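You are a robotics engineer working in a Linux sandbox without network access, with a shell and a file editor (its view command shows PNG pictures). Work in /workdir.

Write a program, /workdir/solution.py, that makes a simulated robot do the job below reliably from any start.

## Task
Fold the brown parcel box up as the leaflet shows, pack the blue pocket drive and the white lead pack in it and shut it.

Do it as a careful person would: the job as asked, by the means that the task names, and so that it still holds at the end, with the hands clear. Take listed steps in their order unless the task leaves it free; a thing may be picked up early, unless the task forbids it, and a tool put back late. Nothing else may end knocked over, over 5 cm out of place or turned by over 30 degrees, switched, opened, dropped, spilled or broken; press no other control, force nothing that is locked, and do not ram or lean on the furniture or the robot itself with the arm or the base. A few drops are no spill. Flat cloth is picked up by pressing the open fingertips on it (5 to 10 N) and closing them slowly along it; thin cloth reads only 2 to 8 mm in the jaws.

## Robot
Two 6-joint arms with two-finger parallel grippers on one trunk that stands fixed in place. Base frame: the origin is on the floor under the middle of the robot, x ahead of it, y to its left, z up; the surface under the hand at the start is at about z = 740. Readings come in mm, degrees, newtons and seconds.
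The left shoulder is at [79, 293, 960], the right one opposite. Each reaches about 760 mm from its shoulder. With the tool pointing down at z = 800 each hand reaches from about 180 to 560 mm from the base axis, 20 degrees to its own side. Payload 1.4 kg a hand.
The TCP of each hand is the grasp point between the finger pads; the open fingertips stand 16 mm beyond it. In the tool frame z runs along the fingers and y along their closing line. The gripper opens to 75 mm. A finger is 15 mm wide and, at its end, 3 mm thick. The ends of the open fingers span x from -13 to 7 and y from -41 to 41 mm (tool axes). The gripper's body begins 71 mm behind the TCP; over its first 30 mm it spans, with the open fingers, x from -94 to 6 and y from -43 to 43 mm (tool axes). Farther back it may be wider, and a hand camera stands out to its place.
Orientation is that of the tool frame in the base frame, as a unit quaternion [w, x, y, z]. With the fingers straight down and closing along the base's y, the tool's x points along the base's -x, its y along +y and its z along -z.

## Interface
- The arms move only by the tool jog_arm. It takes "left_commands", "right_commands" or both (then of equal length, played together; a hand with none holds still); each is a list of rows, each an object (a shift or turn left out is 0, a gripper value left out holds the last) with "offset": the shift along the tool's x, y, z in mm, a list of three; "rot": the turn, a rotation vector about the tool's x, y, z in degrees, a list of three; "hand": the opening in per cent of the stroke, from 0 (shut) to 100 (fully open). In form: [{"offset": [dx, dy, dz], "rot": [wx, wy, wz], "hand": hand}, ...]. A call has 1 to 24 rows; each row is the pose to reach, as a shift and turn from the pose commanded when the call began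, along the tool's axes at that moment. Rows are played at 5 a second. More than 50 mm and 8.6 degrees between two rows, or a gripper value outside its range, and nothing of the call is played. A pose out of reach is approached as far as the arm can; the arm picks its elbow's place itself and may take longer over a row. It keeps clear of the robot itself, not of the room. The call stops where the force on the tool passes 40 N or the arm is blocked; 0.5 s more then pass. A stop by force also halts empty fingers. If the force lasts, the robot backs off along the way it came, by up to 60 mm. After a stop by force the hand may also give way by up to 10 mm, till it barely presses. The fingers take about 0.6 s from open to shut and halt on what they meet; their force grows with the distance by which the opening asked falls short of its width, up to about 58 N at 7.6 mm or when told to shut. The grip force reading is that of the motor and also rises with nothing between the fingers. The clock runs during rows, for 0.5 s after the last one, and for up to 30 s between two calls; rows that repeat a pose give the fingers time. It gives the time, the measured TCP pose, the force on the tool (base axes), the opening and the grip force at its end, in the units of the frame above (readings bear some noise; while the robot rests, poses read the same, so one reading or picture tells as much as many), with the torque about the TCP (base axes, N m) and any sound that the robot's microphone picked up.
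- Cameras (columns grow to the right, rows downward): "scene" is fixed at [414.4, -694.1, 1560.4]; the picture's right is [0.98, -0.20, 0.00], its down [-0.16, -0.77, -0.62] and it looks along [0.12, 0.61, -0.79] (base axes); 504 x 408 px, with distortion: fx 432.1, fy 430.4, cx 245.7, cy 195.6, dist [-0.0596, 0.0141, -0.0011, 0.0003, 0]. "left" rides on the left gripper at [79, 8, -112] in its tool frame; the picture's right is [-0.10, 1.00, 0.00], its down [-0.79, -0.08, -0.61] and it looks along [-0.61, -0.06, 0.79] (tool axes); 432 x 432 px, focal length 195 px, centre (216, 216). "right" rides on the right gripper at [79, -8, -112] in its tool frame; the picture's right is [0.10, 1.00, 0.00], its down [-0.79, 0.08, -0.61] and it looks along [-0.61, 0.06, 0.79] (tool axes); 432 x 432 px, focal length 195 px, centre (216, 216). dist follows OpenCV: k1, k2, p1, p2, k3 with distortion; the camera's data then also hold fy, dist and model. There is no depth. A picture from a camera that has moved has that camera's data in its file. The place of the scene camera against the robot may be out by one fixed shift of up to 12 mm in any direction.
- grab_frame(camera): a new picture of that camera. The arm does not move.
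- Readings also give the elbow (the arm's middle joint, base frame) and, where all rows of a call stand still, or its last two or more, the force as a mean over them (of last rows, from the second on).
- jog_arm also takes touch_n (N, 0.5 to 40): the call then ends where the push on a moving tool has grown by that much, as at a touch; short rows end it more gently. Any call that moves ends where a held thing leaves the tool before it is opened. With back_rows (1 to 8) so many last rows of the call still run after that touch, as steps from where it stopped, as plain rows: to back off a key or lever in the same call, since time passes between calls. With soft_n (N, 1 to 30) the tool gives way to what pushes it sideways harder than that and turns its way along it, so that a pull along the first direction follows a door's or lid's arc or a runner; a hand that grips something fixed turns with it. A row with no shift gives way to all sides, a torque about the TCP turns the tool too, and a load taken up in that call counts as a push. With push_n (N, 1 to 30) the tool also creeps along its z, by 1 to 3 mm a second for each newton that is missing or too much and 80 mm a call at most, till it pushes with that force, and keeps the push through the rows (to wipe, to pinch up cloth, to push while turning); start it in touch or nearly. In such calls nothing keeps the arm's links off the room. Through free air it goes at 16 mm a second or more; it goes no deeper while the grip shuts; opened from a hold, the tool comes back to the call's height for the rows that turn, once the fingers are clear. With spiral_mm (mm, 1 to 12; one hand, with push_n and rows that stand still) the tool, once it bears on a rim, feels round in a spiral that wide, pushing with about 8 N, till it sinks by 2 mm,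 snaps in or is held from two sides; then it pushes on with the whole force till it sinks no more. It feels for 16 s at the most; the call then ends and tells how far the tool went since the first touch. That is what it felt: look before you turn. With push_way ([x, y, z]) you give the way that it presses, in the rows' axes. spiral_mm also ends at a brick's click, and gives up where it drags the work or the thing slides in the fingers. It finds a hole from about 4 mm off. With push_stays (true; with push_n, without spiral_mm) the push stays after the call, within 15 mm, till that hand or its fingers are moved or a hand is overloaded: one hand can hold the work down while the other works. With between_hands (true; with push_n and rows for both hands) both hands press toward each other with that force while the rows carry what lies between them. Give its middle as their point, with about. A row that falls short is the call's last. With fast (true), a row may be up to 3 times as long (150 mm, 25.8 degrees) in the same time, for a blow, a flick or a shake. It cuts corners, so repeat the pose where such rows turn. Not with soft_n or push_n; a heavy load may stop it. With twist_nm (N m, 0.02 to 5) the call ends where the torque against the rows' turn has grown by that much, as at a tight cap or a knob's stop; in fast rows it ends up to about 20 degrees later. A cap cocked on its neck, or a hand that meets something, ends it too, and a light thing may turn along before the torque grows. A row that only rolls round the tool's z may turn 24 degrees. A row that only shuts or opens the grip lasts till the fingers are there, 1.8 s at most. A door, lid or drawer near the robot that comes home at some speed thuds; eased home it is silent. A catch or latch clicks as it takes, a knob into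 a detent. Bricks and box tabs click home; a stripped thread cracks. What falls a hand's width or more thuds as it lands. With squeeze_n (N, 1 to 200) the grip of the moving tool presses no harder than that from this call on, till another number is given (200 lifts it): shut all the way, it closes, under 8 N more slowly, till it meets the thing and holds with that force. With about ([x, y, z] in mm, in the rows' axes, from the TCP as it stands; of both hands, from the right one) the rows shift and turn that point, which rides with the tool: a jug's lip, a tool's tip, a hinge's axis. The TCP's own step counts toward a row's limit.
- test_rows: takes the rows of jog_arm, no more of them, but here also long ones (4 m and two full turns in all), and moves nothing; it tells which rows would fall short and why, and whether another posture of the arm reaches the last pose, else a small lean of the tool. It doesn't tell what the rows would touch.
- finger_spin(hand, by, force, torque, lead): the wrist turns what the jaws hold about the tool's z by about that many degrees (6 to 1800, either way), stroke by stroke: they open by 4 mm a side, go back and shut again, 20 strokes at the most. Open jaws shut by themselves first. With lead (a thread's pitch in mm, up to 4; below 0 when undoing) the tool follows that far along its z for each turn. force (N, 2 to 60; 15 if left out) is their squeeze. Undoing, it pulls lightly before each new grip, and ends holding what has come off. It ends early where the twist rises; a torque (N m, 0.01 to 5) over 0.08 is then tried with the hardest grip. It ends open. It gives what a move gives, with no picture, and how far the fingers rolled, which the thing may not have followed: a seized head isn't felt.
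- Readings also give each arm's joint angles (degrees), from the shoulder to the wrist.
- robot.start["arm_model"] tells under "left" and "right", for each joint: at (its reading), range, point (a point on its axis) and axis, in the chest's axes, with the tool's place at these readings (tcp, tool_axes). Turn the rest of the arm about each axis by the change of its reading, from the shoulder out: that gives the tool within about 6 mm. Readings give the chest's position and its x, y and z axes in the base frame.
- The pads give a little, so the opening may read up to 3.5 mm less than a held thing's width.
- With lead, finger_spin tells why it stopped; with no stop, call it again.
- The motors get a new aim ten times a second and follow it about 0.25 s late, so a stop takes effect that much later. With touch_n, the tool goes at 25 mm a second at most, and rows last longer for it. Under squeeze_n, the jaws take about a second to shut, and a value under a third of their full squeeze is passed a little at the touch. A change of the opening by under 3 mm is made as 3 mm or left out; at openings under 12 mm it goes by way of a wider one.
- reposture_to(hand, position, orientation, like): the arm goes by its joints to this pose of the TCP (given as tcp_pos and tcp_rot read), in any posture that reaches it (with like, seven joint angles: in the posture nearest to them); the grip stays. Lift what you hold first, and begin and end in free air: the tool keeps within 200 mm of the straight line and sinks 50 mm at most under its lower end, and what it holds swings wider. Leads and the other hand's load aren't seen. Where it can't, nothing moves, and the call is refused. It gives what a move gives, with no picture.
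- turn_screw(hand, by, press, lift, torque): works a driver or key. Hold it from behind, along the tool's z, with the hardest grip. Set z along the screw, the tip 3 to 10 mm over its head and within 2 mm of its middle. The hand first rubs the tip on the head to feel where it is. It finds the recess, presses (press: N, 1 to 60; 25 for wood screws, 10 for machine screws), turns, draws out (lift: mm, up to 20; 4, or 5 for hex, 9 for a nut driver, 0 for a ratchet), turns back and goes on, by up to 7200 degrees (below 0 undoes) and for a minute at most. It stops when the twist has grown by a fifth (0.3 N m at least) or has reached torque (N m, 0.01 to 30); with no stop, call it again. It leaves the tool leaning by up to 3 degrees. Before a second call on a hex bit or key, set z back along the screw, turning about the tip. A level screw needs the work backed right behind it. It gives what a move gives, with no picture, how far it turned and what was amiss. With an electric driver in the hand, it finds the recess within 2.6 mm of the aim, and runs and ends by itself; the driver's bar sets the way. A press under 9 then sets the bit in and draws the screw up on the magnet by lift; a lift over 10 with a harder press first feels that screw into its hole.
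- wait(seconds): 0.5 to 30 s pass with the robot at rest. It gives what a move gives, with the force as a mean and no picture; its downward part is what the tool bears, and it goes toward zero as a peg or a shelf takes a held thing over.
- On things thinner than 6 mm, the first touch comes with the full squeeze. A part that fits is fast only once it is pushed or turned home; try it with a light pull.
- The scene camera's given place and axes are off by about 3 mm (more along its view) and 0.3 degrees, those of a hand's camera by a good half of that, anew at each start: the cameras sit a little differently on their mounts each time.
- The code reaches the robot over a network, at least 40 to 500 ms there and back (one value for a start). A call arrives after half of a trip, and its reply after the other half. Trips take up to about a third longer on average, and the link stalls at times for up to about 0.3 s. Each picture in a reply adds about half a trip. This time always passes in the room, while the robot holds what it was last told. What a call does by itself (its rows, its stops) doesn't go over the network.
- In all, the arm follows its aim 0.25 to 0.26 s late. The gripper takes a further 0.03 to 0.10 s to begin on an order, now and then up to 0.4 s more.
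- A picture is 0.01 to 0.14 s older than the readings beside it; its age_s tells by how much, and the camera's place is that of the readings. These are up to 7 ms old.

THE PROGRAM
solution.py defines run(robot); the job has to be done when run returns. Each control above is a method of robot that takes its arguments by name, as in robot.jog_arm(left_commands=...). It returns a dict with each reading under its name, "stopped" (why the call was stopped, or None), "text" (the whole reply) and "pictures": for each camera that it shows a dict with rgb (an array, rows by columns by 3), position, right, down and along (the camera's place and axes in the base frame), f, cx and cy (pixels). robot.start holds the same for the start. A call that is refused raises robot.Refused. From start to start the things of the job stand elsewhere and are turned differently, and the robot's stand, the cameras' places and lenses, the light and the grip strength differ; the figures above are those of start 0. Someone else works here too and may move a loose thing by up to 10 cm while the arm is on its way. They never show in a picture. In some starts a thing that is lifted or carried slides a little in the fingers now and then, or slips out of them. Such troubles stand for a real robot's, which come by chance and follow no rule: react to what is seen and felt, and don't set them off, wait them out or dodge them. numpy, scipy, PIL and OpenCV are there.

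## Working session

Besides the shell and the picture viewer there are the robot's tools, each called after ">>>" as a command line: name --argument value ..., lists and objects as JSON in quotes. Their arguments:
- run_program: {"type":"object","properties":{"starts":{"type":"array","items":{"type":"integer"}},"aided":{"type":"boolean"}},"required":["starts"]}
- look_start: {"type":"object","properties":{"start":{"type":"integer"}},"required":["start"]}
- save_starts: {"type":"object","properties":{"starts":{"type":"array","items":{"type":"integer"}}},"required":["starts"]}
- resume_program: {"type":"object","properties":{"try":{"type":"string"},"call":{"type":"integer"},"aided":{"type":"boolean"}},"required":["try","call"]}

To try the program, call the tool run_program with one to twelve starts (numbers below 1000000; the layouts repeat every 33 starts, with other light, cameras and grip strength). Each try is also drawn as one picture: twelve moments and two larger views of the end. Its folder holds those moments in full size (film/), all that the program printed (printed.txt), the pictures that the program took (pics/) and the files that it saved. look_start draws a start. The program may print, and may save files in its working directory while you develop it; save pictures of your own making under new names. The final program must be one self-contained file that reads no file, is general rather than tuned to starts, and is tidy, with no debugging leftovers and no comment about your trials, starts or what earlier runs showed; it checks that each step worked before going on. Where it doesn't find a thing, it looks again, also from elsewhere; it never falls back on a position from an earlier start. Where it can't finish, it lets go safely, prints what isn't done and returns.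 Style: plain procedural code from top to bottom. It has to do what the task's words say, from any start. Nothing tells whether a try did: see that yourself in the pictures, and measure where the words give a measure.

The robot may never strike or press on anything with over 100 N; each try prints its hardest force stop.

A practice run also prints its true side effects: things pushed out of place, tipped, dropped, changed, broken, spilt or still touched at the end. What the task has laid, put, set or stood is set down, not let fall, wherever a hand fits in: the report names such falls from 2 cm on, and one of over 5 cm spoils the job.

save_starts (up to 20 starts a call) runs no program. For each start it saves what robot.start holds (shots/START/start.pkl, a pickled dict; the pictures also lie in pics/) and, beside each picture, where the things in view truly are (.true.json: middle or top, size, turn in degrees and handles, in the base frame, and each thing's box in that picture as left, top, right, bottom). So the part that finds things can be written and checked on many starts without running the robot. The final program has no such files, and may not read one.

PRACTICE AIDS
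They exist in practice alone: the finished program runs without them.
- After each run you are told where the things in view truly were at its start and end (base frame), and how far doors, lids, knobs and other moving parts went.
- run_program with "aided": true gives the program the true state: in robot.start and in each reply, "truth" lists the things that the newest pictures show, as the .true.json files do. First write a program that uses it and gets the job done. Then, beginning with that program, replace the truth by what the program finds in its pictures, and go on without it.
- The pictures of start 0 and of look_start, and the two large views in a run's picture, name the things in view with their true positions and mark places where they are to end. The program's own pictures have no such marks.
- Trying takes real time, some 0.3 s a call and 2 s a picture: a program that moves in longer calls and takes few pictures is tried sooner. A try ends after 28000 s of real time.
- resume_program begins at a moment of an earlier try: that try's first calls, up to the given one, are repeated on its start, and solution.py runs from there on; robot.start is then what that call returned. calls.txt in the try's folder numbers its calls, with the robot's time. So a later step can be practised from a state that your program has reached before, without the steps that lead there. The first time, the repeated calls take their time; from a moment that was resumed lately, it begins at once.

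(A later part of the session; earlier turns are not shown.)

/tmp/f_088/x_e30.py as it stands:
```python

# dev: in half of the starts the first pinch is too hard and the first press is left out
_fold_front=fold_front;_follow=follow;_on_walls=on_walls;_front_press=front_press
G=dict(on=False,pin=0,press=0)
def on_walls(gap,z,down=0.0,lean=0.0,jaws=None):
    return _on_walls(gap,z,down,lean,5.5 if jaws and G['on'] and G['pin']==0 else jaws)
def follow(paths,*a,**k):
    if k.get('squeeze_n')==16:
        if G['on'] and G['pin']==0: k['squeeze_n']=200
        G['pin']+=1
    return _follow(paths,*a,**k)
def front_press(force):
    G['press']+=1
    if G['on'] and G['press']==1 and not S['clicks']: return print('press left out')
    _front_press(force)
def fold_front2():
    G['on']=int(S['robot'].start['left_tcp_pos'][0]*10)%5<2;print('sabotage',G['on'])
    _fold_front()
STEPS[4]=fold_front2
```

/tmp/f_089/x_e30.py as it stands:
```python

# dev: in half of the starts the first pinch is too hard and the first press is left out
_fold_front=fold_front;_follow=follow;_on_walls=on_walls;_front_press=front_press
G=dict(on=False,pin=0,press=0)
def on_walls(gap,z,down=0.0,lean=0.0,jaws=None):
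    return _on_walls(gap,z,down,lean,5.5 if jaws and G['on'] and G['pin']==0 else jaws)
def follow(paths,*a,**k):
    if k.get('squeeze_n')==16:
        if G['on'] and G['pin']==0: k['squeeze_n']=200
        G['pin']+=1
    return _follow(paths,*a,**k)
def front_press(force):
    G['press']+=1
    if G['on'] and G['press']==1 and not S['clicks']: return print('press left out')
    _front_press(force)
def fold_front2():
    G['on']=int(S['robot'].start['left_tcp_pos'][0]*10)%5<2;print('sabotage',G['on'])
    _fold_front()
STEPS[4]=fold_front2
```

```bash
cd /workdir; cat f/h_items.py; cat f/x_e30.py
```

```text
# ---------------------------------------------------------------- the items

def grip_on(item, side, lean):
    """The waypoint that takes the item across its width, in the item's frame."""
    return touch((0, 4 * side, item['floor'] + 5 + lean / 10), tool_axes(side * Y, lean), jaws=2 * item['half'][0] + 16)


def choose_grip(item):
    """The best margin of reach, with the hand, the camera's side and the lean that give it."""
    options = []
    for lean in (20, 28, 10, 3):
        for hand in HANDS:
            for side in MARK:
                grip = moved(pose_of(item), grip_on(item, side, lean))
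                poses = np.array([beside(grip, z * Z)['pose'] for z in (0, 80)])
                room = np.interp(headroom(S['box']['place'][None], poses)[0], (-8, 1.5, 5), (2.1, 3, 5))
                margin = min(reach_margin(hand, poses).min(), clearance(hand, poses).min() + 2, room)
                options.append((margin, hand, side, lean))
    return max(options, key=lambda option: option[0])


def follow_item(item, view):
    """Updates the item's place from the view, if it fits; the item may lie on the table or on the card."""
    view = dict(view, table=view['table'] + view['card'])
    for reach in (16, 120):
        trial = dict(item)
        search_place([view], trial, reach, reach / 2)
        if fit_outline([view], trial, (8, 4, 3))[0] > 0.75:
            item['place'] = trial['place']
            return True
    return False


def still_there(item, view):
    """Whether next to no table or card shows where the item's top should be."""
    top = lattice(*(around(0.8 * half, 4) for half in item['half']), [item['floor'] + item['thick']])
    uv = pixels(view, at(inv(view['pose']) @ pose_of(item), top))
    return sample((view['table'] + view['card']) * (1 - view[item['colour']]), uv[None]).mean() < 0.12


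def points_but(item):
    """Points of the box and of the other item, in the room."""
    return np.vstack([at(pose_of(thing), points_of(thing)) for thing in [S['box']] + S['items'] if thing is not item])


def lay_flat(item, view):
    """If the view shows the item standing on its edge, a finger tips it over toward where there is more room."""
    def room(s):
        spot = at(T, (60 * s, 0, 0))
        return min(np.linalg.norm(points_but(item) - spot, axis=1).min(), charted('footing', spot))

    width, length = 2 * item['half']
    upright = dict(new_item(item['name'], item['colour'], length, item['thick'], width), place=item['place'])
    if not follow_item(upright, view):
        return
    T = pose_of(upright)
    s = max(MARK, key=room)
    _, hand, side, lean = choose_grip(upright)
    path = [moved(T, touch((x * s, 0, z), tool_axes(side * Y, lean), OPEN, way=-s * X))
            for x, z in ((-23, 90), (-23, 36), (15, 36), (15, 90))]
    park(other(hand))
    rise(hand, free_height())
    travel(hand, above(hand, path[0], free_height()))
    follow_in_room({hand: path}, 12)
    forget_trail(hand)


def check_item(item, view):
    """Whether the view shows the item lying flat; if not, it is laid flat where need be, and searched for."""
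    if follow_item(item, view):
        return True
    lay_flat(item, view)
    find_item(item)
    return False


def look_at_item(item):
    hand = min(HANDS, key=lambda hand: np.linalg.norm(arm_base(hand)[:2] - item['place'][:2]) - 100 * SIDE[hand])
    park(other(hand))
    check_item(item, view_from(hand, pose_of(item)[:3, 3] + 20 * SIDE[hand] * Y, SIDE[hand] * Y, free_height()))


def pull_nearer(item):
    """Lays a fingertip on an item that no grip reaches and draws it toward the middle of the left arm's range.

    Where the box is in the way of that, it moves the box instead."""
    top = pose_of(item)[:3, 3] + item['thick'] * Z
    back = unit((arm_base('left') - top) * (1, 1, 0))
    options = [('left', touch(top, turn(np.cross(Z, back), tilt) @ tool_axes(turn(Z, swing) @ back)))
               for tilt in (30, 40, 50, 60, 15, 0, -15) for swing in (90, -90)]
    others = points_but(item)
    spare = np.minimum(gap_to(item, others) - 1, 8)
    for most, y in lattice((130, 90, 60, 40), (230, 300, 160, 90)):
        shift = np.array([380, y, top[2]]) - top
        shift *= min(most / np.linalg.norm(shift), 1)
        free = all((gap_to(item, others - t * shift) > spare).all() for t in np.linspace(0, 1, 8))
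        if free and np.linalg.norm(shift) > 30 and drag(options, shift, 2):
            item['place'] = item['place'] + 0.9 * shift
            return look_at_item(item)
    start = max((start for _, start in options), key=lambda start: min(reach_margin('left', start['pose']), 6))
    ready_for([{}], 8, [beside(start, d * back)['pose'] for d in (0, 60, 120)])


def within_reach(item):
    for _ in range(5):
        if choose_grip(item)[0] > 2:
            break
        look_at_item(item)
        if choose_grip(item)[0] <= 2:
            pull_nearer(item)
    margin, *grip = choose_grip(item)
    if margin < 0:
        raise Failed(f"the {item['name']} cannot be reached")
    return grip


def take(item, hand, side, lean):
    """Comes over the item, looks where it lies now, and takes it if it is still there as the fingers come down."""
    grip = grip_on(item, side, lean)
    park(other(hand))
    for _ in range(3):
        aim = pose_of(item)
        over = moved(aim, beside(grip, 80 * Z, OPEN))
        rise(hand, free_height())
        travel(hand, above(hand, over, free_height()))
        follow_in_room({hand: [over]})
        if not check_item(item, shoot(hand)):
            raise Failed(f"the {item['name']} lay elsewhere")
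        if apart(aim, pose_of(item))[0] < 15:
            break
    grip = moved(pose_of(item), grip)
    if reach_margin(hand, grip['pose']) < 0:
        raise Failed(f"the {item['name']} lay out of that grip's reach")
    for heights in ((60, 35, 25), (15, 4, 0)):
        follow_in_room({hand: [beside(grip, z * Z) for z in heights]}, 30)
        if not still_there(item, shoot(hand)):
            raise Failed(f"the {item['name']} was no longer under the fingers")
    follow_in_room({hand: [dict(grip, jaws=0)] * 6}, squeeze_n=25)
    if not -6 < S['reply'][hand + '_finger_gap'] - 2 * item['half'][0] < 3:
        raise Failed(f"the {item['name']} is not rightly in the fingers")


def item_way(item, hand, grip, goal):
    """Waypoints that carry the gripped item to just over the goal, level, and no higher than what it passes needs."""
    start = pose_of(item)
    spin = bearing(*(goal[:3, :3] @ start[:3, :3].T)[1::-1, 0])
    shares = np.linspace(0, 1, int(np.linalg.norm(goal[:2, 3] - start[:2, 3]) / 20) + 6)
    ways = [[frame(np.append((start + t * (goal - start))[:2, 3], TABLE), turn(Z, t * angle) @ start[:3, :3])
             for t in shares] for angle in (spin, spin - 360 * np.sign(spin))]
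    way = max(ways, key=lambda way: reach_margin(hand, np.array([frame(60 * Z) @ T @ grip['pose'] for T in way])).min())
    first, last = clearance(hand, np.array([start, goal]) @ grip['pose'])
    for k, T in enumerate(way):
        T[:3, 3] += sidestep(hand, T @ grip['pose'], min(first + 2 * k, last + 2 * (len(way) - 1 - k), 6))
    own = np.vstack([points_of(item) * (1, 1, 0), at(grip['pose'], TOOL_CORNERS) - 20 * Z])
    others = np.vstack([at(pose_of(thing), points_of(thing)) + thing['thick'] / 2 * Z
                        for thing in [S['box']] + S['items'] if thing is not item])
    heights = []
    for T in way:
        offsets = others - at(T, own)[:, None]
        heights.append(max([18.0, *(offsets[np.linalg.norm(offsets[..., :2], axis=-1) < 35, 2] + 12)]))
    heights = [max(heights[max(k - 1, 0):k + 2]) for k in range(len(way))]
    return [moved(frame(z * Z) @ T, dict(grip, jaws=0, push=1.5 * Z)) for T, z in zip(way, heights)]


def move_item(item, hand, side, lean, goal):
    """Takes the item and sets it down with its underside's middle at the goal (a frame in the room)."""
    take(item, hand, side, lean)
    grip = grip_on(item, side, lean)
    way = item_way(item, hand, grip, goal)
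    end = moved(goal @ frame(-item['floor'] * Z), dict(grip, jaws=0))
    S['carrying'] = True
    follow_in_room({hand: way + [beside(end, (way[-1]['point'] - end['point'])[2] * Z)]}, 25)
    if S['reply'][hand + '_finger_gap'] < item['thick'] / 2:
        forget_trail(hand)
        raise Failed(f"the {item['name']} slipped out of the fingers")
    follow_in_room({hand: [beside(end, 8 * Z), beside(end, 3 * Z), end, dict(end, push=-2 * Z)]}, 15)
    if (hand_now(hand)['point'] - end['point'])[2] > 9:
        raise Failed(f"the {item['name']} did not go down to its place")
    S['carrying'] = False
    jaws = 2 * item['half'][0] + 7
    follow_in_room({hand: [beside(end, z * Z, jaws) for z in (0, 0, 0, 0, 15, 30, 85)]})
    item['place'] = np.array([*goal[:2, 3], bearing(goal[1, 0], goal[0, 0])])


def set_aside(item, zone):
    """Moves an item that lies in the zone of the work (points in the room) to the nearest free spot outside it."""
    def done():
        return gap_to(item, zone).min() > 14

    def act():
        hand, side, lean = within_reach(item)
        if done():
            return
        places = lattice(range(230, 600, 15), range(60, 440, 15), range(0, 360, 15))
        frames, grip = on_table(places), grip_on(item, side, lean)
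        spots = spread_over(frames, points_of(item) * (1.4, 1.1, 0))
        margins = [reach_margin(hand, frame(z * Z) @ frames @ grip['pose']) for z in (0, 80)]
        margins += [charted('footing', spots).min(1) / 2, clearance(hand, frames @ grip['pose'])]
        margins += [(gap_to(rest, spots).min(1) - 15) / 3 for rest in S['items'] if rest is not item]
        busy = np.vstack([zone, at(pose_of(S['box']), points_of(S['box']))])
        margins.append([((np.abs(at(inv(T), busy)[:, :2]) - item['half']).max(1).min() - 20) / 3 for T in frames])
        best = (np.minimum(np.min(margins, 0), 7) - 0.004 * place_distance(places, item['place'])).argmax()
        move_item(item, hand, side, lean, frames[best])

    until(f"Setting the {item['name']} aside", done, act, 6)


def berth(item, s):
    """Where the item is let down in the box: along that side wall, tipped so that the finger clears the wall."""
    return frame((s * (62 - item['half'][0]), 4, CARD + item['half'][0] * sin(8)), turn(Y, -8 * s))


def packed(item):
    corners = at(inv(pose_of(S['box'])) @ pose_of(item), item['points'])
    return np.abs(corners[:, 0]).max() < 73 and -62 < corners[:, 1].min() and corners[:, 1].max() < 72


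def pack_item(item, s):
    box, tried = S['box'], []

    def done():
        if tried:
            hand, y = tried[-1], 40 * outward(tried[-1])[1]
            look_at_box({hand: y})
            check_item(item, view_of_box(hand, y))
            item['floor'] = CARD * (np.abs(at(inv(pose_of(box)), pose_of(item)[:3, 3])[:2]).max() < HALF_Y)
        return packed(item)

    def act():
        hand, side, lean = within_reach(item)
        inside = berth(item, s) @ frame(R=turn(Z, 0 if side * outward(hand)[1] > 0 else 180))
        grip = grip_on(item, side, lean)
        tried.append(hand)
        look_at_box({hand: 40 * outward(hand)[1]})
        job = {hand: [beside(moved(inside, grip), z * Z) for z in (70, 0)]}
        ready_for([job], next_grips=[] if item['floor'] else [moved(pose_of(item), grip)['pose']])
        move_item(item, hand, side, lean, pose_of(box) @ inside @ np.diag([box['flip'], 1, 1, 1]))
        item['floor'] = CARD

    until(f"Packing the {item['name']}", done, act, 7)

_st=still_there
def still_there(item,view):
    top = lattice(*(around(0.8 * half, 4) for half in item['half']), [item['floor'] + item['thick']])
    uv = pixels(view, at(inv(view['pose']) @ pose_of(item), top))
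    ok=_st(item,view);print(D['n'],'still',item['name'],ok,'bg %.2f own %.2f'%(sample((view['table']+view['card'])*(1-view[item['colour']]),uv[None]).mean(),sample(view[item['colour']],uv[None]).mean()),item['place'],[p for n,p in D['P'].items() if item['name'] in n])
    return ok
_fi=follow_item
def follow_item(item,view):
    ok=_fi(item,view);print(D['n'],'follow',item['name'],item['thick'],ok,item['place'],[p for n,p in D['P'].items() if item['name'] in n]);return ok
def try_grips():
    for item in sorted(S['items'],key=lambda i:i['place'][0]):
        got=[]
        def act():
            hand,side,lean=within_reach(item)
            take(item,hand,side,lean)
            end=moved(pose_of(item),grip_on(item,side,lean))
            follow_in_room({hand:[beside(end,z*Z) for z in (0,0,0,15,30,85)]});got.append(1)
        until('grip '+item['name'],lambda:bool(got),act,4)
_run=run
def run(robot):
    global RESUMES
    if robot.start['time_s']>500:
        RESUMES=[(1019,'eJzsnXeY3VW576f33vvuve89e/pkZjJvqI7lcBUVKSEEEkJoARGx4PEqIB0SQsAIERFjBcsVjmIoUgJECEVARbDrQQgQ0tv9fMnluZxhhuucPM9N/ojn2ed4fju/td73877ru9b3j1n7woJl9QU5b/3ns0uDl+UetVT/p3jeGYsXzz39pLf+n4LT5p98ztLLmk4/d/GZ58ePn3fG2fPji8897ZyFc88+e+75Sy+rOP7s+fPOOH3JOWefO++cpdcuvazwrX+59LLi00/a+0+uXXpkzpeWjueeuPSipf+2NHhk7pEFRxZ8eemC0ssKTzrn/DPn66W8k/uWXnLx3u/zL8sdWvr+97//iD38563/dWTOOUtPvGT8wv/IXnZe6dN/XXPnjjtuf3DRX0fyf31f3vz3fWXk+k8uufX8B88ePeXZzz+z5LS/jjx83882jz/91xHP+bePptoXjsxZ6s5zdH5qtPl3X/3s+//jM2seuuKFp//xty+PbPz7s8OH79mwZn7/aR3V37l8NOc9//PayFLCuKzw7IWnLDhn6YKSBeXKa0Hlf82qkThz/vMjPzi5efWaz124NVO+acOa9MVXfXft769as3Trh963bcf5o3d++X+uu2rBhjVzvhuY/3LTbSPrtj9x4zO/emjkT5s2ff+Ro86/Zyz400Uf+f5Da953Vu4vlvx5xUgoN3zrf56xYU3w8Du/WfeXfy3Ocy8rOHXueUtUwwWFC4ouK1oyb+5pc88G9oK6/4p7QdO7YY+XvDXUPf82uvTL/KsFbQu8CwKTHp57WdHck85eSHdcufSyonmnLZy3aAmlvqxwyTlnnPnWfys4b+7Z5+u/lMyjFc5fePopSy+5rIw4Fp549txz5p+09OLL8k9eeM7/ifFdQGu/9BbOi8/59I/HTn75RyMfnH/8s2fvWrVm1bkXveR75Pk1XT9sP6Rxxa6R6sc2//A3Vz6wJvzju0fXP/7HkZaKNy762oLq0auvOufLnwuU3rP5tJ99zvGk855jcl+cdcfaNSOvzt44fNLs19bUjZQef/pT/7Hm5x997Ze1v7xxTfSYf/vAd69ctmboF3UfObXhxyOjR1980egFm9a8ryt58RPN29/CColp4ywY/Pij+e9/ceQ3317wl4qtr4xcefFFLz1/0cVrLsi989jNRa+tOeKaW/zPHvfyyMkv/uPbF349554F6VOrXg29tmZo9adCD2385sgFS3xrqgMl9/y7DT6+7MlfjJzY/tKzg5/cvmbDTz98y8edP19zWO/n+1Z/+NY1g73L/tc5V5655ru7n7z4M7G/ryk5NV34+5f+umYk70+3nvzDonv2lj9/7sKzp+jS300syP3y3h7ofu8euGT2hc8U5KyNv8/mLz3ScrcfYSuPP8L6Hzjcngkfbm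dddZhVbj7UVh9zqM259xD7g/8Q++xlc6z1DbOfHG32obvH7RX3uF1y8WzzvTpm9x41Zh91jdmai0b5v6N2989G7GOuEXvt1Vl28c9nmfMrs+zOo2fZB32zeDbMs2GeDfNsmGfD9vc3huzCe4as5Yohu/2YITssNGQvbR60T/1y0GquGbRvHT9oo7FBe277gJ358ICVXDdgN88bsL7UgD2xu98WPNZvOTf02/Wn9Fsy228P5/XbCU/02daVfXbVoj4L9vfZPUV99tGne+21Vb128Rm95hzutTvLeu2Dz/XY32/tsQuX9FjLWI/dXtVjh/0uay+tztqnzstazZysfasua6Mvddtz3+u2My/otpLDu+3mpm7r+3PGnrgjYws+n7GciYxd35ax5N/T9vBP0nbCF9O29YNpu6orbcF/puyeu1L20YtS9tr/SNnF7pQ5X0vanXcn7YOXJu3vH03ahf6ktbyZsNvvTdhhVybspU8k7FPhhNVsjdu3Hojb6LVxe+6EuJ0Zj1vJzpjdvDZmfctj9sRJMVuQjllOzt7P+VdFrXFzxO44JgLHCBzDcAzDMQzHMBzDcAzBMQTHEBxDcAzBMQjHIByDcAzCMQjHIBwDcAzAMQDHABwDcPTD0Q9HPxz9cPTD0QdHHxx9cPTB0QdHLxy9cPTC0QtHLxw9cPTA0QNHDxw9cHTD0Q1HNxzdcHTD0QVHFxxdcHTB0QVHJxydcHTC0QlHJxwdcHTA0QFHBxwdcOyCYxccu+DYBccuOHbCsROOnXDshGMnHDvg2AHHDjh2wLEDhjP76B29qzE0lsbU2JpDc2lOza0YFItiUmyKUbEqZsWuHJSLclJuylG5KmflLgZiISb33OX< truncated 250582 characters >jDiJNs87xT7aHVfq97c37a2GGjbBgy2HTOHePWCzX4/3FK+O9vanDjaOk48x4sLdvvNBOv1l4nWt+OFdvrZU23I9RdLl0iXSVfuRXz+icfMiGIOCb3u6adMz076wnnx61FrPT8c73o/2ROJifM43/PnaT3WZX32YT/2ZX+ug3mCzHxlLndO2Vv++fmb/Y8O+9C/p/lcWw/I+ojVRWNxrDhdsjicSP5UTX7LyPdl/s5xsJy12Zdr4np5pjQZtXfmcOzbfI7O13iZq89bVGWWbNax7+nY93Xshy5ztpnlyrxAZlIx9wRbmf7N9AilDx29juinQc02dYHUnpDfTA4deRrEAvE349PAbobN6entbMC0jpZRcpTs61Qbua2rjutm52efaFMKe9n08t522SfpNqdNf5vnnG7z8wdZ0cOZVrzJsZKmw600/WyvXnBVyVhbY9lWvm28/abrRC8u+HJhrr1aPs3e+iTP/tjmUvvYmS1dtVfwOZLHzO9jZgR9yel9S39Fenh59+eoJ71YCf443vkCayUmzuN81mE91mV99mE/9mV/roNZrzwz0mZX+rMyX/PPabPJf0/1O/6XyP3YA3xOpAdksmN10VgcK06XLA4nkj9Vk98y/H15g6cXpeekJ6RHpPuk5dJensOxz/M5OmPjYa6uJaoySz7WsZ/o2D/p2God+5nLnG1muTIvkJlUzD2htz79m+kRSh86eh3RT4OabeoCqT0hv5kcOvI0iAXib8angd0Mm1+t6mybfuhim3t2lX2dJoZ3ty9e7GnfbD3Z/tE53XZm9bODbhpgrdacYYd/kGEdUhzrMmiYpc0eYT3vz7L0V8fYgH8G6gWHXZBjo5ZOtuzfTrGJXwbigjNGzbTZN11mV6+5wq7/YM4e5zNMjsZj5vowO4L+5PTApc8iNgT3KfFsYib45QLrJSbO43zWYT3WZX32YT/2ZX9mvDKHe9uAl/wdUsyfseVl//TyKv+Sojf9z+S83eB8rksPyGTG6qKxOFacLlkcTiR/qia/Zfj7sn5m0kvSWulJaZW0b+Rw7B98js7Z2pjr8/05qjJLPtexX+jYrTr2rzr2b7o/vvbmbDPLlXmBzKTCVqa3Pv2b6RFKHzp6HdFPg5pt6gKpPSG/mRw68jSIBeJvxqeB3QybZ+Qda7NXHG/5G0+wedt7iOEn67g+tqToVPvl2tPsnuqB9mDbDHt0mN+emDvUnl11lq17e6StbzbGNvYbZ1V559mmFefb5o2TvHrB6rSL7Mvx021b0SX23dpZXlywebs5ljL8mj3K5xCT4WAkj5mtynwfZkjQp5xeuLznYUtwvxLXJnYSWDMxcR7nsw7rsS7rsw/7sS/7M3+bZ0X15uf9rda86O9TsMF/fvZG/81pr/gf2fG6//dVb/kbuP9GnT9D9ZUzEStOlywOJ5I/VZPfMvS+PET/P0TMHqI1hmj9Idp7X8rh2H/4HJ21NTHX5/sqqjJLvtax23Tstzp2u479u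+6PHbo/vvfmbDPLlXmBzKRi7gm99SuaNfV6hNKHjl5H9NOgZpu6QGpPyG8mh448DWKB+JvxaWA3w+YmvhOsee8elpJ7krW56xTrUNFXx/W341MHWo+xg61PwRA77ekzLWPLcBvaeqRlZY62cVeeYzll59qUNyZYnm+SXdb7QsvPnWrz7rrYqxcs+upSW5p6uZWMvcpWFlxtZU9fu4f5/BOTo/GYGWzM+WGWBP3K8cXxvodNwX0L+wLrJibO43zWYT3WZX32YT/2Ze720k2P+ctXPeHfPO8Z/86stf7jU1/wj9y23n/Vxt/57y6t9BidSP+6huoBCUcCPBkT5MsVHm/qI2ciVpwuWRxOJH8qnMOIv0f3b/5PkBm/dve1HI79i8/ReRuLuT7fP6Iqs2SHjv1ex/6gY3/UsTv1d5/lFjYx36gDjDnbzHJlXiC2MnNPKpo19/o30yOUPnT0OqKfBjXb1AVSe0J+Mzl05GkQC8TfjE8Duxk231vayx6q7G2P7Ui3Nd37W3nO6bZu8SBbvy7T/vtzx17pMNz+MOJse3feKPto9Vj7dHO2bW0xwb4ZMNF2zLzAdpbmWrPfT7NW3+VZmxMvtQ4TZ1vq7Vda2m/yrddf5lp6x+v3GJ8jbWR4GMlj5l4zi415P8yUIF6CT473PpjH/RtYOzFxHuezDuuxLuuzD/ux78Sy+7xnxKphq/xVHR73f7P1KX/7iuf8g2UjX5z3ksdo7Gh8HRvWVUm/k17cYz0go83xDLyXT/b8GdjMgf6Pyc2ZiBWnSxaH48mf4k/+37OV9e8cx/GcFzs/YIN3HftmDsee43OsZz/Pe+4p7h/uFe4Nnsdenox+v/wu+f0Q58OXjL8CmzgWd6MxV9dh0VRW6bPMkia2ZfIBpt+LpX7V1CrWHSg+HyQ+N/P8yszZZpYr8wKZScXck9w3Wnr9m+kRSh86eh3RT4OabeoCqT0hv5kcOvI0iAXib8angd0Mm09NT7eB0/rZkJIBNtzOsFHbMiy7q2M52cNsSuEIm16eZbM+GWNz2mTbdc54m5+fYwsfnmzFm6bYL5tOs9L0PHtw2kxbVXKZPWFXWPm2Obau61yryJ5nGwtv3CN8jmUjR+Mx8zKZycbcH2LaxE28XveyR7ExAusnpoCvodBbh/VYl/XZh/26zV7mH5W5wp/f5l5/afWD/vVi7afFq/0tc5/0n5Je7jEaOxpfB/7oJqNekzZKLzVoD8h45ngSD8TnjF8D2xk+w+Jk5UzEitMli8ORsXzqC6gzwF7GbsZ+xo7GnvbW0Xqsy/rsU1OO7b6bw7Hn8jdrevbz3OcZz33EPcM7E89lfvf8XvidkotBvA+fMn4LbGP4Gw9zfb4Do6qs8kAde5CObaZjm+vY5uLzweJzC/H5EPG5pfjc0puzzSxXbGVmUuW+cajXW5/+zfQIpQ8dvY7op0HNNnWB1J6Q30wOHXkaxALxN+PTwG6Gza9XnWb/+8NAe69nhn082W+fFQ+1L188y7ZtHWk7Oo+RHT7ODrrpPGu55nw7/INJ1j5linUZdJEdP3u69bz/Euvz6iwb8M/LLaPXHBt2wTWWtfQ6y/7tDZbz5c0NzueabGS4GMnjbwcUeXMzmc3GPUtsm/hJwEeXH9wjMXnncT7raD3WZX32Yb+OKUu8z0Ve+XJ/cVGp/9mcB/zv9nzY/+POxzxGY0fj68AfTcyQvI4h+nPIlvX+hugBmegcT+KCgZkWhUH2lHgsSkbORKw43e5yODynilg+NQbU5VKfS50u/mb8zvif8UPjj/b4LxbwPIC9PB9qq1PbN3M49nz+Zk3Pfp713E/cO7w78fvgHuD3ze+WnAzifviW8V9gI8Ph2pjr8x0cVWWVB+vYFjr2EB3bUse2FJ9bic8p4vMvxOdDPb/yltWtvTnbzHJlXiAzqXwrj/B669O/mR6h9KGj1xH9NKjZpi6Q2hPym8mhI0+DWCD+Znwa2M2weWbeYLtixRC7ZuOZdsP24bYgbaQtGj/alhadYyVrz5UdPkGsn2SPDrvQHp871Z5ddbH9+u0Ztr7ZLPvvfpdbVd5V9ocVV9vmjdfaR9uvt+q0m23u4wUNzufabORoPGa2MfMzYRv3LjFu4ij46gL7JCbvPM5nHa3Hut762ue18vn+lDW3+tMLFvtzsu/wz08r8T+6427/K1X3eYzGjsbXgT+amCF5HeTe7c05HIF39HzvnT3w7r4s+C7/0G7nTNBzJlqcrq4cDs+pom8N/WvoY0M/G/ra0N+GPdmba+BauCauzfOf6Fq5Zq6d7yGeXg/7Xg7H3pG/WdOzP/A+8njw/eQF7znNvRCIDbznkptB/A8fM34MbGV4XBNzfb5WUVVW2UrHpujYX+jYQ3XsoeJza/H5MPH5cPG5jfjcR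nw+Qtw90puzja3MvEDfyvbe3BN669O/mR6h9KGj1xH9NKjZpi6Q2hPym8mhI0+DWCD+Znwa2M2wuanvTGvRe7gdmnu2HXnXKOtUMdaO+SrbuqVOsF5jJ1p6wQVifa7Wm2ZDW8+wkZmX2rgrZ9v5ZVfalDfybbrvWrus9/U2J/cmO+OsAl3zggblczw2MnyM5PElo2Z6M46xO7EvuIeJdRNPCeyVmLzzOF/rsJ63rtZnn+e2zfGeCWmphf6sbYv8czYW++8pXeYxGjsaXwf+aGKG5HWQe0d+9L6Qw1FTHKeuORPYstHidIlwOJTbGsqpos8j/R7p+0j/R/pA0g+SfekPSZ9IbHdseGx5bHpse+/ZItbyrIENPHvi7Ze2b+Vw7DvP/oB/f13Q31/p3RPe+5B+1+RoEAfE14w/A5sZLsdirr6PqCqrbK1jD9Oxh+vYNjq2jfh8hPh8pPjcVnxuJ9a18/zKBfkdxOeO3pxtZrkyL7Bs2lHe3BN669O/mR6h9KGj1xH9NKjZpi6Q2hPym8mhI0+DWCD+Znwa2M2w+f7SEfZwZZat3jHGnuqebf+VM95eWJxjG9ZNtpc/n2Kvdphmm0bkab2Z9tHqy+zTzVfYFy3y7ZsBc+0fM+fZztIb7aDfz7dmNy2wFkcWNhifE7GRo/GYOfT4BHgHxM7gXoZvgf0Sk3ce52sd1vPW1fqjl072r0zPE3ev8PcpmOfPEE+n5xV5jMaOxteBP5qYIXkd5N6RH00NC3WG+0IOR01xnLrkTIR6zoT3OaitxiBWbiu9d+mPTp90+qXTN53+6fRRp586fdXpr06fdXzf+MDxheMTxzfu+WZkB/Nujf2WSA/in47d+3M49rVnf+05HMQEfUHfxsFBu3hX5vp8R0RVWeUROvZIHdtWx7bTse3E5/bicwfxuaP43El87iQ+dxafjxJ3jxafu3i2MrNcy6Yd482kYu4JvfXp30yPUPrQ0euIfhrUbFMXSO0J+c3k0JGnQSwQfzM+Dexm2Nw/fYwNmjbOnJLzbISdb2O2TbLzuk6xSdkX2dTC6Taj/BKb/cksy29zhc1z5tj8/Gts4cPX2ZJNN9gvm863qg4L7PVnbhHHb20wPidiI8PJSB7/OW2Y56/FT8e7IPYG919gz8TknafzWcdbT+uyft9Xx3jPgqoO0/ztKy7zX5w312M0djS+DvzRxAyJa5J7R340udvU11ADua/kcNQax6lDz5nwPge+WmoMInNb6bkbzmbmDDFviLlDzB9iDhHziJhLhK3MnCLmFZFDQi4JOSXklnixTX1P+D8TneERipPuCzkce/rZ31B8hr3hzPX52kdVWWV78bmDju2oYzvp2E7ic2fx+Sjx+WjxuYv43EV8TvX8yqmDjhWfu4rPXb0528xyzeyV5s2kYu4JvfXp30yPUPrQ0euIfhrUbFMXSO0J+c3k0JGnQSwQfzM+Dexm2Pxm1bn2zg8T7IOek+yTyRfa58VT7W8vXmz/b+sM+77zLGsy6nJrftNVlrLmamvzwbXWIeUG6zLoZtnmBbZi9C1WWl1o9928sEH4DJcjmVybjRyNx8TSiKXAM94JsQ0C+yYm7zydzzreelr3tbwB/o4pjhic5X82Z7z/x51TPEZjR+PrwB+Nr5y8DnLvyAckP5AcbupsqE/f13I4aorj1KXnTKjPQW01BqHcVvo50nOXvuj4NMLZzLxO5nYyv5M5nszzZK4n8z2Z88m8T69v88r7vJxscrO9nBQ9d+oyAy+UZ0jtDe8XHVMaNocjET7vrTO864PP8DfEXJ+vc1SVVXYWn48Sn4/WsV10bBfxOVV8PkZ8PlZ87io+dxWfjxOfjxef08TdbuJzN89WZs52Zq8TvXmBzKRi7gm99enfTI9Q+tDR64h+GtRsUxdI7Qn5zeTQkadBLBB/Mz4N7GbYPCtvol214gK7dmOu3bR9mhWmzbDF4y+1O4tm26/WXmn3VufbQ22vtceGXW9r5t4k1hfY5C8WaM1Cu6jTQssrL6p3PodzOREbGV5G8vgSX1ePY9xv2AS8twX2Tkycx/msw3qs+9yqnt4zIGtbhv+e0hEeo7Gj8XXgfyFmSF4H/nNinOShkLtNfQ01kNSp099pX8vhqC2Ok0jPmVCfg9pqDPA30s+Rnrv0RWd2Bf5mfBrhbGbu/eCSdW77iufcb7Y+5VZ1eNxdNWyVZyvrGenq9+DxlJpGahu9nO46zpAO1elQu65nsavft6t71+sHVV85HHXl8149w7se+AyDYa72jqqyylTx+Rjx+VjxuauO7So+Hyc+Hy8+p4nP3cTnbuLzCeJzd8+vXNGsh/jcQ3zuKRb38uZsb9l+kjcvkJlUzD2htz79m+kRSh86eh3RT4OabeoCqT0hv5kcOvI0iAXib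8angd0Mmw/y5VrL3tPssNw8a3fXTDuq4jLr+tUV1j01304eO9dOLZhnA5++0YZsmW9db1tgsgWt+69vtZ5ji+zkPy+qdz4TbwtxOZLJtdnI0XjMfYYtwPsaPrXA/okp4Itr5q3DeqMz2/pXVnfxVxd39/dJT/cYjR2NTY8/mu+B5ww+Gvzo5J+QI0geN7WP9AyhrxNxwn01h6OmOE4iPWfoc1BTjQG9wujnSM9d+qIzu4I8DWKB+JvxaYSz+ZT0crdl7pPup8Wr3fWy9UurH3Tz29zr6j3G1bMyMJOq2RKvN4hXE+nV4NzqPYf4Xn3BXqe1KbzOnR5Q+IL0e3d17wZmxSYphyMZfN7bZ3jXB58DLD4uqsoqjxOfjxef08TnbuJzN/H5BPG5u/h8ovjcQ3zuIT73FJ97ic8nic8ni7sni8+9PVs5sxcztvt4s1yZF8hMKuae0Fuf/s30CKUPHb2O6KdBzTZ1gdSekN9MDh15GsQC8Tfj08Buhs0Plk63Rysvscd3zLJnul9hz+fMsd8uvsZs3XVW+fkN9nqH+faX4xbYly/eYl+de6vs8YW2/dZF4v7ieuUztid8C+dyIjYy3IzkMTYA72mB+Hd18BoSE+dxPuuwXt+CFh77q6o6e4zmOYGvA380187zhXcA/DTEOMlDIX+bGhvqIIkT0puU/tH7cg5HTZ+jeHvO0OfAF6XGgD409ArjeHru0hed2RXMFyKHjjwNYoH4m/FphLP5x52Pue/2fNh9NucBt7io1M0r/8kHoWemx1N663k9RcRVr8eI966Q74ZmBdSm8P4k2My6d13du65+/95cAm8+gdeXtW45HPtTDeGe5fMJu6is8gTdZ911n50oPvcQn3uIzz3F517i80ni88ni88nic2/x+RTxuY/nV859I1187is+nyoW9xOf+1lBRX9vlivzAplJxdwTeuvTv5keofSho9cR/TSo2aYukNoT8pvJoSNPg1gg/mZ8GtjNsHlA+izLmHa5DS25ykba1XbOtmttQtcb7ILsm+2ZDQX2XM4t9vzXhfabxQvtt8cs0vXfZnbO7fXKZ/wD2KBwLsTlSCbXZiNH4zE+NOIcMCxwHYmJ8zifde5NrxafdwzJy2vm7Y0dja+D6+Saea5g++OfIbZJ/gl529TWECek7x29SekfTY//fT2Ho7Za3Hh6zkTWGPA1eoXRz5Geu/RFxzfCfCFmwJHfTA4deRrEAvE349MIZ/MrVfe5j+64252fVuLmZN+xiw/C601NT76VlwV69NGrj559wf59tSm8v1/IZsZvr3vX1X3g/Ry9ntr5A9xEczga+ZxsPvf8mcoqe+o+6yU+nyQ+nyw+nyy+9RafTxGf+4jP6eJzuvjcV/fqqbpX++le7S8+9xd3TxOfB3i28pbtp4vPA70528xyZV4gM6mYe0Jvffo30yOUPnT0OqKfBjXb1AVSe0J+Mzl05GkQC8TfjE8Duxk2b6q60jb/kG8f9bzWPp18vX1RfJNdd2GB3bB9gd18R6EtSFtot75UZIvG32a3/3WxLS1aUm98Jr6GDxc/AbZoOJcTsZHhZySPiW/ALuzLwLUkJs7jfNaZUV7lfR8wGjua6+H6Eq25pcc/c1j2mxyOmmpxa+k5E15jwNfgNrY1/g/6ojO7gvlCzIAjD4TaE/KbyaEjT4NYIP5mfBrhbL6ndJk7Z2Oxm7VtkZuWuqsPwpvxou8Trnq9rr3+qmPjUnh/7JDNrHtXNrrj6t71nnXeTJr87gHffiOf9zCfe/9LZZW9xedTxOc+4nO6+JwuPvcVn08Vn/vpXu2ve7W/7tXTdK8O0L16uu7JgZ5f2bfyDPF5kPg8WCweLD5nWOrtmd6cbWa5Mi+QmVTMPaG3Pv2b6RFKHzp6HdFPg5pt6gKpPSG/mRw68jSIBeJvxqeB3QybZ+fNtfwV82zexhtt/vb55i9ZYEN7FNpZdquNnFRko7ctsnOWLLZzuy6xCS8U1xufsTuJs+HLxV+ATRriciSTa7ORI3kMs7ArefcPXE9iCvgMir110tPLPUbzHNitmttRa/3MyvLtRzkcNdXiUncbq+dMqK6Lr8FtbGv8H/ioiSOS68EMOOZ0UrNNXSC1J+Q3k0NHngaxQPzN+DTC2Tw9r8jNKFkgO3teTB8E3683K4aZMcH5MbUpcr5MyGYmxqp719W96z3z+LkSf8XHH5jB28jnPcfnvp7KKvuKz6fqnuwnPvcXn/uLz6eJzwPE59PF54G6VwfqXj1D9+og3Y+Dda9m6F7NEJ8zxd0h4rPfs5ULKhzx+Uzxeag3Z5tZrswLZCYVc0/orU//ZnqE0oeOXkf006Bmm7pAak/IbyaHjjwNYoH4m/FpYDfD5ua+Gy2l93xr0XuBtfqfW+zQ3Fvt8H8st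CPvWmTtT1hsnSput6PPL7ZjvlpaL3wO92cQb8Oni98gnMuJ2MjReByox8oKXlNi4jzOz8srSlrNLbOymGfIzNn9LYcjVi2uV38bpecMny2+BrexrfF/4KMmjkiuB/l45ExT10I/DWq2qQuk9oT8ZnLoyNMgFoi/GZ9GOJsvzpvrtq+4TAyfFtsHoe/bm7kYnL9YmyLnM4ZsZt27ru5dV/eux2Oeffx8icPyrsLzsJHPe5LPp4nPp+leHCA+ny4+DxSfB4rPZ4jPg8TnweJzhvicoXs1U/fiEN2rft2rju5Vx/Mrl00bKj4PE5+HicXDxeezrCJ7hE096mxvzjazXJkXyEwq5p7QW5/+zfQIpQ8dvY7op0HNNnWB1J6Q30wOHXkaxALxN+PTwG6GzW9UFdimi2+xt38otM3LF9r7PRfZR7+7zf5v8u326bdL7M/FS+2L4+6sFz6H+zNgM3E3fLv4D0JcjmRybTZyJI/xxxIzC1xXYgrE2pJbcxvwN7/g+Z/3xxyOWLW41OFSXxvec4Y+NHAb2xr/Bz5q4oLkepCPR840dS3UHlIfTj8NarapC6T2hPxmcujI0yAWiL8Zn0Y4m3/cOUW29fgafRDezPKwGeY1KXK+ebjNzM9S9+6/eBx4BlZ73OKdhediI5/3HJ99vjPE50Hi82DxOUN8zhCfM8XnIeKzX3x2xGdH9+GZ4vNQ3avDdK8O1706XHw+S3weIe6eLT6f7dnKqbdn6X4dJT6Ptu/WjvHmbDPLlXmBzKRi7gm99enfTI9Q+tDR64h+GtRsUxdI7Qn5zeTQkadBLBB/Mz4N7GbYfH9poZWdstAeriyyVVNvs9U7FtsTy5bYU92X2rMb7rD/yrkr6XyO5s+AzcTf8PGGczkRGzkaj8PyGRJS/dTcPhPM29iw3+Zw1PZZoucMfWjoFUY/R/wf+KiJI5LrQT4ecUHqWqg9pD6cHh70OqKfBjXb1AVSe0J+Mzl0xDGJBeJvxqcRzuZ7SkeI2zX7IAI/h9rFsZzDuawRbjPr3hWfd2zQvfsvHvMs5OeNX4l3F56PjXzec3zW9YjPfvHZEZ8d8flM8Xmo+DxMfB6u+3C4+HyW+DxCfD5b9+pI8Xmk+Jzl+ZUze40Wn0frXh0jFo8Vn8+x3KPG6b1vnC0fe543Z5tZrswLZCYVc0/orU//ZnqE0oeOXkf006Bmm7pAak/IbyaHjjwNYoH4m/FpYDfD5kvzimz2j4vsyhWLLf+kJTZ3Y7HNu/AOu3H7nTb/jmVJ53M0f0aIzRyPrzfE5URt5Bg8rqiD6ukzE5h3u7/ncJDHTD9eej7SV4zeNfRHoA8NvcLo50jPXfqie3HEXj96+XjkTFPXQu0hcUF6eNBniT509DqinwY129QFUntCfjM5dORpEAvE34xPI5zNut9q9EEEfha1K1Cr3cw7N+BXbv0zm5mfq+7dXXiM7x//Eu8wgd9DI5/3FJ99PtnHacN1Lw4Xn88Sn0eIz2frHhwpPo8Un7PE51Hi82jxeYz4PEZ8His+n6N7dJy4O058zvZs5Yrs88Tn8eLzeFtZcL71+ktgzjazXJkXyEwq5p7QW5/+zfQIpQ8dvY7op0HNNnWB1J6Q30wOHXkaxALxN+PTwG6Gzf3TF9vpr9xug6YVW+b3S80pudOG9VhmI+yXSedzLH9GiM3E48K5XAcb+WesDfQ58G2IXw0wj/zfIIeDnun05aX3I/3F6GFDrzD6OdJzl77ozK4g14N8PHKmqWuh9pD6cHp40GeJuCA9QulDR68j+mlQs01dILUn5DeTQ0eeBrFA/M34NMLZrPutRh9EPOJYzuHcQM2JbxebWfdaVB4HYgBZwd9FZr3XdzfyOTaffb6zxOeR4nOW+DxK999o8XmM+DxGfB4rPp8jPo8Tn7PF52zdm+eKz+d5fuUt28eLzxPE5/PF4hzxeaL5PptoDz09yfp2vNBeLsz15mwzy5V5gcykYu4JvfXp30yPUPrQ0euIfhrUbFMXSO0J+c3k0JGnQSwQfzM+Dexm2Hygr9ia37PUDul9p6X8z13WOveX1uYfJUnlMz4N7OZY/owQm4nLhbicqI0cyeNAL5r0f302albD8Hl/6sNRWw4H/XnpAUmfMfo50nOXvujMrmC+EDPgyJmmroXaQ+rD6eFBnyV64dGvlP7NxAXpQ0evI/ppULNNXSC1J+Q3k0NHngaxQPzN+DTC2VyTDyIecSzncG44t8NtZn7Gunej8pj7MPy+3J9nXO3tfPb5sqSxuvfOEZ/Hic/Z4nO2+Hyu+Hye+Dxe9+QE8XmC+Hy++JwjPk8UnyeKu5PE58merZx71IXi84Xi8xQ7/eyp9mr5NH0tz5uzzSxX5gUyk4q5J/TWp38zPULpQ0evI/ppULNNXSC1J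+Q3k0NHngaxQPzN+DSwm2Hzm1V32FsX32Xv/LDM/ri8xD7o+auk8hl/Mz4N7OZY/owQm8O5nIiNHMljPid8Xn56t4ylhuPzvjhLZXdyOOjTSy9Ieu7SF53ZFcwXYgYcczqZpUztIfXh9PCgzxK98OhXSk9peuvTv5keocQF6XVEPw1qtqkLpPbEq7H+bJyXp0EsEH8zPo1wNsfyQcQjjuUczg3ndqTNHOp/VAOPw9U4I3YP8tnnO1d8Hi8+TxCfJ4jP5+tezBGfJ4rPk8TnSeLzZPH5AvH5Qs+vXFAxRXzOFZ+nisUXic8XWdnT02zI9RfbW5/k2YxRM+27tbO8OdvMcmVeIDOpmHtCb336N9MjlD509DqinwY129QFUntCfjM5dORpEAvE34xPA7sZNj9QusweOqXEHqlcbo9NXZFUPofbftjNsfwZITZHcDkuGzmSx4GejsXB3jSxPn8Ny+d9eZbKbuVwfNUm6ItuGfRNU8OyM+iz/lvQh/1R0Kf9etDHvT7o834q6AN/MOgTv9PzkcfqkU8sEH8zPo1wNsfyQdSmWPdRpM0cYnMsHocrxObk9+dv5HPcfPbJPm47SffhJPF5svh8gfh8ofg8RXyeIj7nis9TxeeLxOeLxOdp4u7F4vN0z1b2fZYnPs8Qny+xP7a51GbfdJm+drmVjL3Km7PNLFfmBTKTirkn9NanfzM9QulDR68j+mlQs01dILUn5DeTQ0eeBrFA/M34NLCbYfOsvOV2+Y+/sqtW3J1UPsfynUbzZ/w8DyF+GznycxTL7gm3ffYEn/8dczjwQQd80S2DvummFqg33B70XVcHfdlvB33bG4O+7rVB3/eqoC98RdA3XhTwldcyYwqfRjibo/kgalNN72GRNvPPfRc/57EvRh5nMnPtG/mcGJ99vsni8xTxOVd8nio+XyQ+TxOfp4nPF4vP08XnPPE5z/Mrp95+ifg8U3y+VCy+VHyeZZnXX2YfO7Pt6jVXWPN2c2xlwdXW6y+BOdvMcmVeIDOpmHtCb336N9MjlD509DqinwY129QFUntCfjM5dORpEAvE34xPA7sZNp+WfrcNfOWepPK5ttyDKP6Mf3E5Xhs5ksfR/Ibh/R5Dn9WG5vPelMPRUJ8nfNABX/QhQd/0AYavOuCz3hr0Yb8f9GlXBX3cLwZ93k8EfeD3BX3ixYE+dPnzgj7zHM+HXlt/z9DvO5oPoibVFMeIYTPH5HEo/yiyDipptaqNfE6Yz7pO6WLxebr4nCc+zxCfZ4jPl4jPM8XnS8XnS8XnWeLzZeLubPH5cs9WLnv6CvH5SvH5Krv+gzmWMvwafe1aS+94vW0svNGbs80sV+YFMpOKuSf01qd/Mz1C6UNHryP6aVCzTV0gtSfkN5NDR54GsUD8zfg0sJth80G+lUnlcwJ238/ezwP3f3w2ciSPI+Pusfql//RZbRg+7+kcjj3xecIHHfBFtwj6ppsYvuqAz/qLoA/7vaBP+5Wgj/uFoM/78aAP/N6gTzzQHx9fecBnPj7oQ+/n+dRr649fgw8iqmrLA4q0mcN9F5E89tXQR8CXhF4vjXyuO599vkvE50vF51ni8yzx+TLxebb4fLn4fLn4fIXnV67Ivkp8niM+zxGL88Xnq22Lc40tSJlrR1x7nT225Xo7/eyb7NXy+fb0LxbYPOcWc64rtFZrbrW3P15oD7ZdZDNH3mZ9ChbbD8/dbhs/X2J3Hb3UJmbfYcfddqf99cW77NdfL7Nb0kosa9Jya3vXr2zL71bY/7fjbrv6pFIbPG2lHXzPvUnlc/z3wM/ZzGcqXhuZd9lwHofnrcY5b6hB+Lwncjj29OcJH3TAF31w0DftM3zVAZ/150Ef9uagT7sy6ONeF/R5rw76wOtjvlRciofj/7KZw30X0Xjsq6EP1+72Smzk8+7x2eeTfdzsCvH5CvH5SvH5KvF5jvg8R3zOF5+vFp+vEZ/nis9zPVs58/rrxOd54vP11vGxG2xN65vF+QL7y1ULrHzVLXbTe4U2rPVCaz20yDbPW2QPP3mbXfbJYuvXfontzCq2ygVLrWTtHXbBF3dat9Rl9vW5v7QXFpfYwpeW25htv7IOJ9xtn0y+x9YsK7VrN660Id/fay1737+H+PzT+yRs5p00ENOJz0YOryMI1X3F/300RP1gZYPmcOw9n6fWwb8fHPw3jvlH8Jw/B9d4N7jm/wT3+HVwz/8MXsM9brLns/pqqfePtw413GaO9F1E8thXSx/b3ek13sjn3eezrll8zhefrxafrxGf54rPc8Xna8Xn6zy/cu5R14vP14vPN4jPN4rPN1lBys12zDs328SyAuv6vwvsyxaF9vzgW60gf6GN+M8ia/PBInv/sMW2atjtdsUNS2zA08V2wKdLrarDnbZi9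F2WW7jMTvz1L+3brSX20jG/stvGr7BxS+62zhX3WPW3pfZ093vt+gvvszNL7rdf/M8De4zPrB/OZmI78djIMJm4fagOlzh+or0e67v/ht7d/Q2Vw7F3fZ72Pj4H+PuTDyJSifRxCb9vIn0XkTz2xTEHos6zev5t7qf65bPPd7V0nfg8T3y+Xny+Xny+QXy+UXy+SXy+WXy+WXye79nKXz1UILt7gd01a4FdcNot1m12ob52q/3m7YVW2HKRjcq8zdpes9i2rL7dVn+4xPLbLLUzzrrDmt10p73+zF1WWr3MpnUqsV5jl9vfb/2VbVi3wpb89W47r2updTl/pX1efK+Vb7jPbtp+vw3v8aAdllu2R/nsC9ZVwGbi74HYXmwbOZzJoT42dZ1lUZ/96yrWVTXyeS/i80/37a5KpA9ipM0c6buI5HE8c9TqMuvy3+d+ahg++3w3is83i883i8/zrfXQAjG2wPMrF+QvsLHvLhCfbxGLbxGfC8XnQpv6RqGdeNBC2zagyH57+SJb9PBtOm6xdUhZYp8MKbYn5i61uY/fYRlb7rQWRy6zP4z4pd13c4nllS+33n/+lX3X+W773Tn32B1FpXb+Cyvt2K/uta3H3W9rcx6wgjsetLOtzI74x0N7nM/h9wB5rNQaRLWRw3qLwWRqFMi12p3Pa331f/aNeq2Rz3sln8t+pkT7iEfazJG+i0gexzuHONFZ8f8+91PD8VnXb1fesMDLwWg99Bbx+RbxuVB8LhR3C8XnWz1buaLZQvF5oeW+sdB63V9kf39zkb622G4feLtlX7nEjnq02Ko3L9W5d9o85y5zrltmrdb80t7+uMQebPsrmzlyhaUX3G3/fO4ee/nzUlt29L02Kfs+O/62++1vLz5g675+0ArTHrJRk/7D2t318F7F59A9ENVGDuvNS40CdWTJ+bwGvo9kzU/J3PKy9Hojn/daPlf8S4nO4YkW74v0XUTyGD8Z72LePDfdU8QC8Tfj0whn88V5c/0ZJQvE7UX+nOw79O/L/flt7vXigks3PeZfmf6k/7GS5/7N7qeG5bPPd4v4XCg+3yo+3yrGLvT8ymPfXSg+F4nPRWLxIvF5kfi8yE459Tb7buZiswdut6WbltiEg5fquDvs86vutPJVd9mN7y2zYa1L7NChy23zvF/Zfzy5wi775G7r177UfKNW2u8X3GvL195nF35xv52Q+qB9c26Zvbj4ISt66T9s7LaHreMJj9qvnvEF/lt+9fKLig/Jm3PF5VenXjL18ouXX3JQcYuLpk6bFfy/jsUHXnLF7OnLLzn4kpYjfQuXX5KyaPm45SeMbDKyqf6n22KnvbdMxXWZgfXOq/D+KMjLZOVripvMWj6yeXGTy5ePerdJcdMr8vJqWynKf941Nrl6+ajvm15z0v8PWAQQhw==',(472,[401,-56,180],{},7))]
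    else: STEPS[1:]=[try_grips]
    _run(robot)
```

```bash
cd /workdir; grep -l "Traceback" runs/093_start*/out.txt; for f in $(grep -l "Traceback" runs/093_start*/out.txt); do tail -40 $f | cut -c1-220; done; echo; tail -15 runs/093_start165/out.txt | cut -c1-220
```

```text
  File "solution.py", line 2151, in act
    hand,side,lean=within_reach(item)
                   ~~~~~~~~~~~~^^^^^^
  File "solution.py", line 1846, in within_reach
    pull_nearer(item)
    ~~~~~~~~~~~^^^^^^
  File "solution.py", line 1837, in pull_nearer
    ready_for([{}], 8, [beside(start, d * back)['pose'] for d in (0, 60, 120)])
    ~~~~~~~~~^^^^^^^^^^^^^^^^^^^^^^^^^^^^^^^^^^^^^^^^^^^^^^^^^^^^^^^^^^^^^^^^^^
  File "solution.py", line 1152, in ready_for
    cost = 0.012 * place_distance(places, S['home']) + 0.006 * place_distance(places, box['place'])
                                          ~^^^^^^^^
KeyError: 'home'
 
real 207
```

```bash
cd /workdir; ls runs/093_start165 runs/093_start153; for s in 100 134 153 161 165 36 43 64; do echo == $s; grep -c . runs/093_start$s/out.txt;  grep -l "cannot be reached" runs/093_start$s/out.txt; done; cut -c1-200 runs/093_start165/out.txt | tail -30
```

```text
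runs/093_start153:
calls.pkl
calls.txt
film
film.png
looks.pkl
out.txt
pics
printed.txt
shots.pkl
solution.py
state0.pkl
state1.pkl

runs/093_start165:
calls.pkl
calls.txt
film
film.png
looks.pkl
out.txt
pics
printed.txt
shots.pkl
solution.py
state0.pkl
state1.pkl
== 100
16
== 134
11
== 153
33
runs/093_start153/out.txt
== 161
11
== 165
29
== 36
11
== 43
11
== 64
11
== 0 look_around call 0 t 0.0 
calibrated t 100.8 off [ 0.2 -0.1  0.6] n rrrrrrrrllllllll mis [1. 3. 2. 3. 2. 6. 2. 2. 5. 2. 1. 2. 2. 2. 2. 2.]
== 1 try_grips call 49 t 114.2 
53 follow lead pack 20 True [488.9 199.8 140.3] [array([ 490.,  202., -130.,   10.,    0.])]
55 still lead pack True bg 0.00 own 0.80 [488.9 199.8 140.3] [array([ 490.,  202., -130.,   10.,    0.])]
57 still lead pack True bg 0.00 own 0.30 [488.9 199.8 140.3] [array([ 490.,  202., -130.,   10.,    0.])]
63 follow pocket drive 17 True [675.6  87.9 114.9] [array([ 673.,   95., -155.,    8.,    0.])]
FAILED                                             ~~~~^^
  File "solution.py", line 2155, in try_grips
    until('grip '+item['name'],lambda:bool(got),act,4)
    ~~~~~^^^^^^^^^^^^^^^^^^^^^^^^^^^^^^^^^^^^^^^^^^^^^
  File "solution.py", line 725, in until
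    act()
    ~~~^^
  File "solution.py", line 2151, in act
    hand,side,lean=within_reach(item)
                   ~~~~~~~~~~~~^^^^^^
  File "solution.py", line 1846, in within_reach
    pull_nearer(item)
    ~~~~~~~~~~~^^^^^^
  File "solution.py", line 1837, in pull_nearer
    ready_for([{}], 8, [beside(start, d * back)['pose'] for d in (0, 60, 120)])
    ~~~~~~~~~^^^^^^^^^^^^^^^^^^^^^^^^^^^^^^^^^^^^^^^^^^^^^^^^^^^^^^^^^^^^^^^^^^
  File "solution.py", line 1152, in ready_for
    cost = 0.012 * place_distance(places, S['home']) + 0.006 * place_distance(places, box['place'])
                                          ~^^^^^^^^
KeyError: 'home'
 
real 207
```

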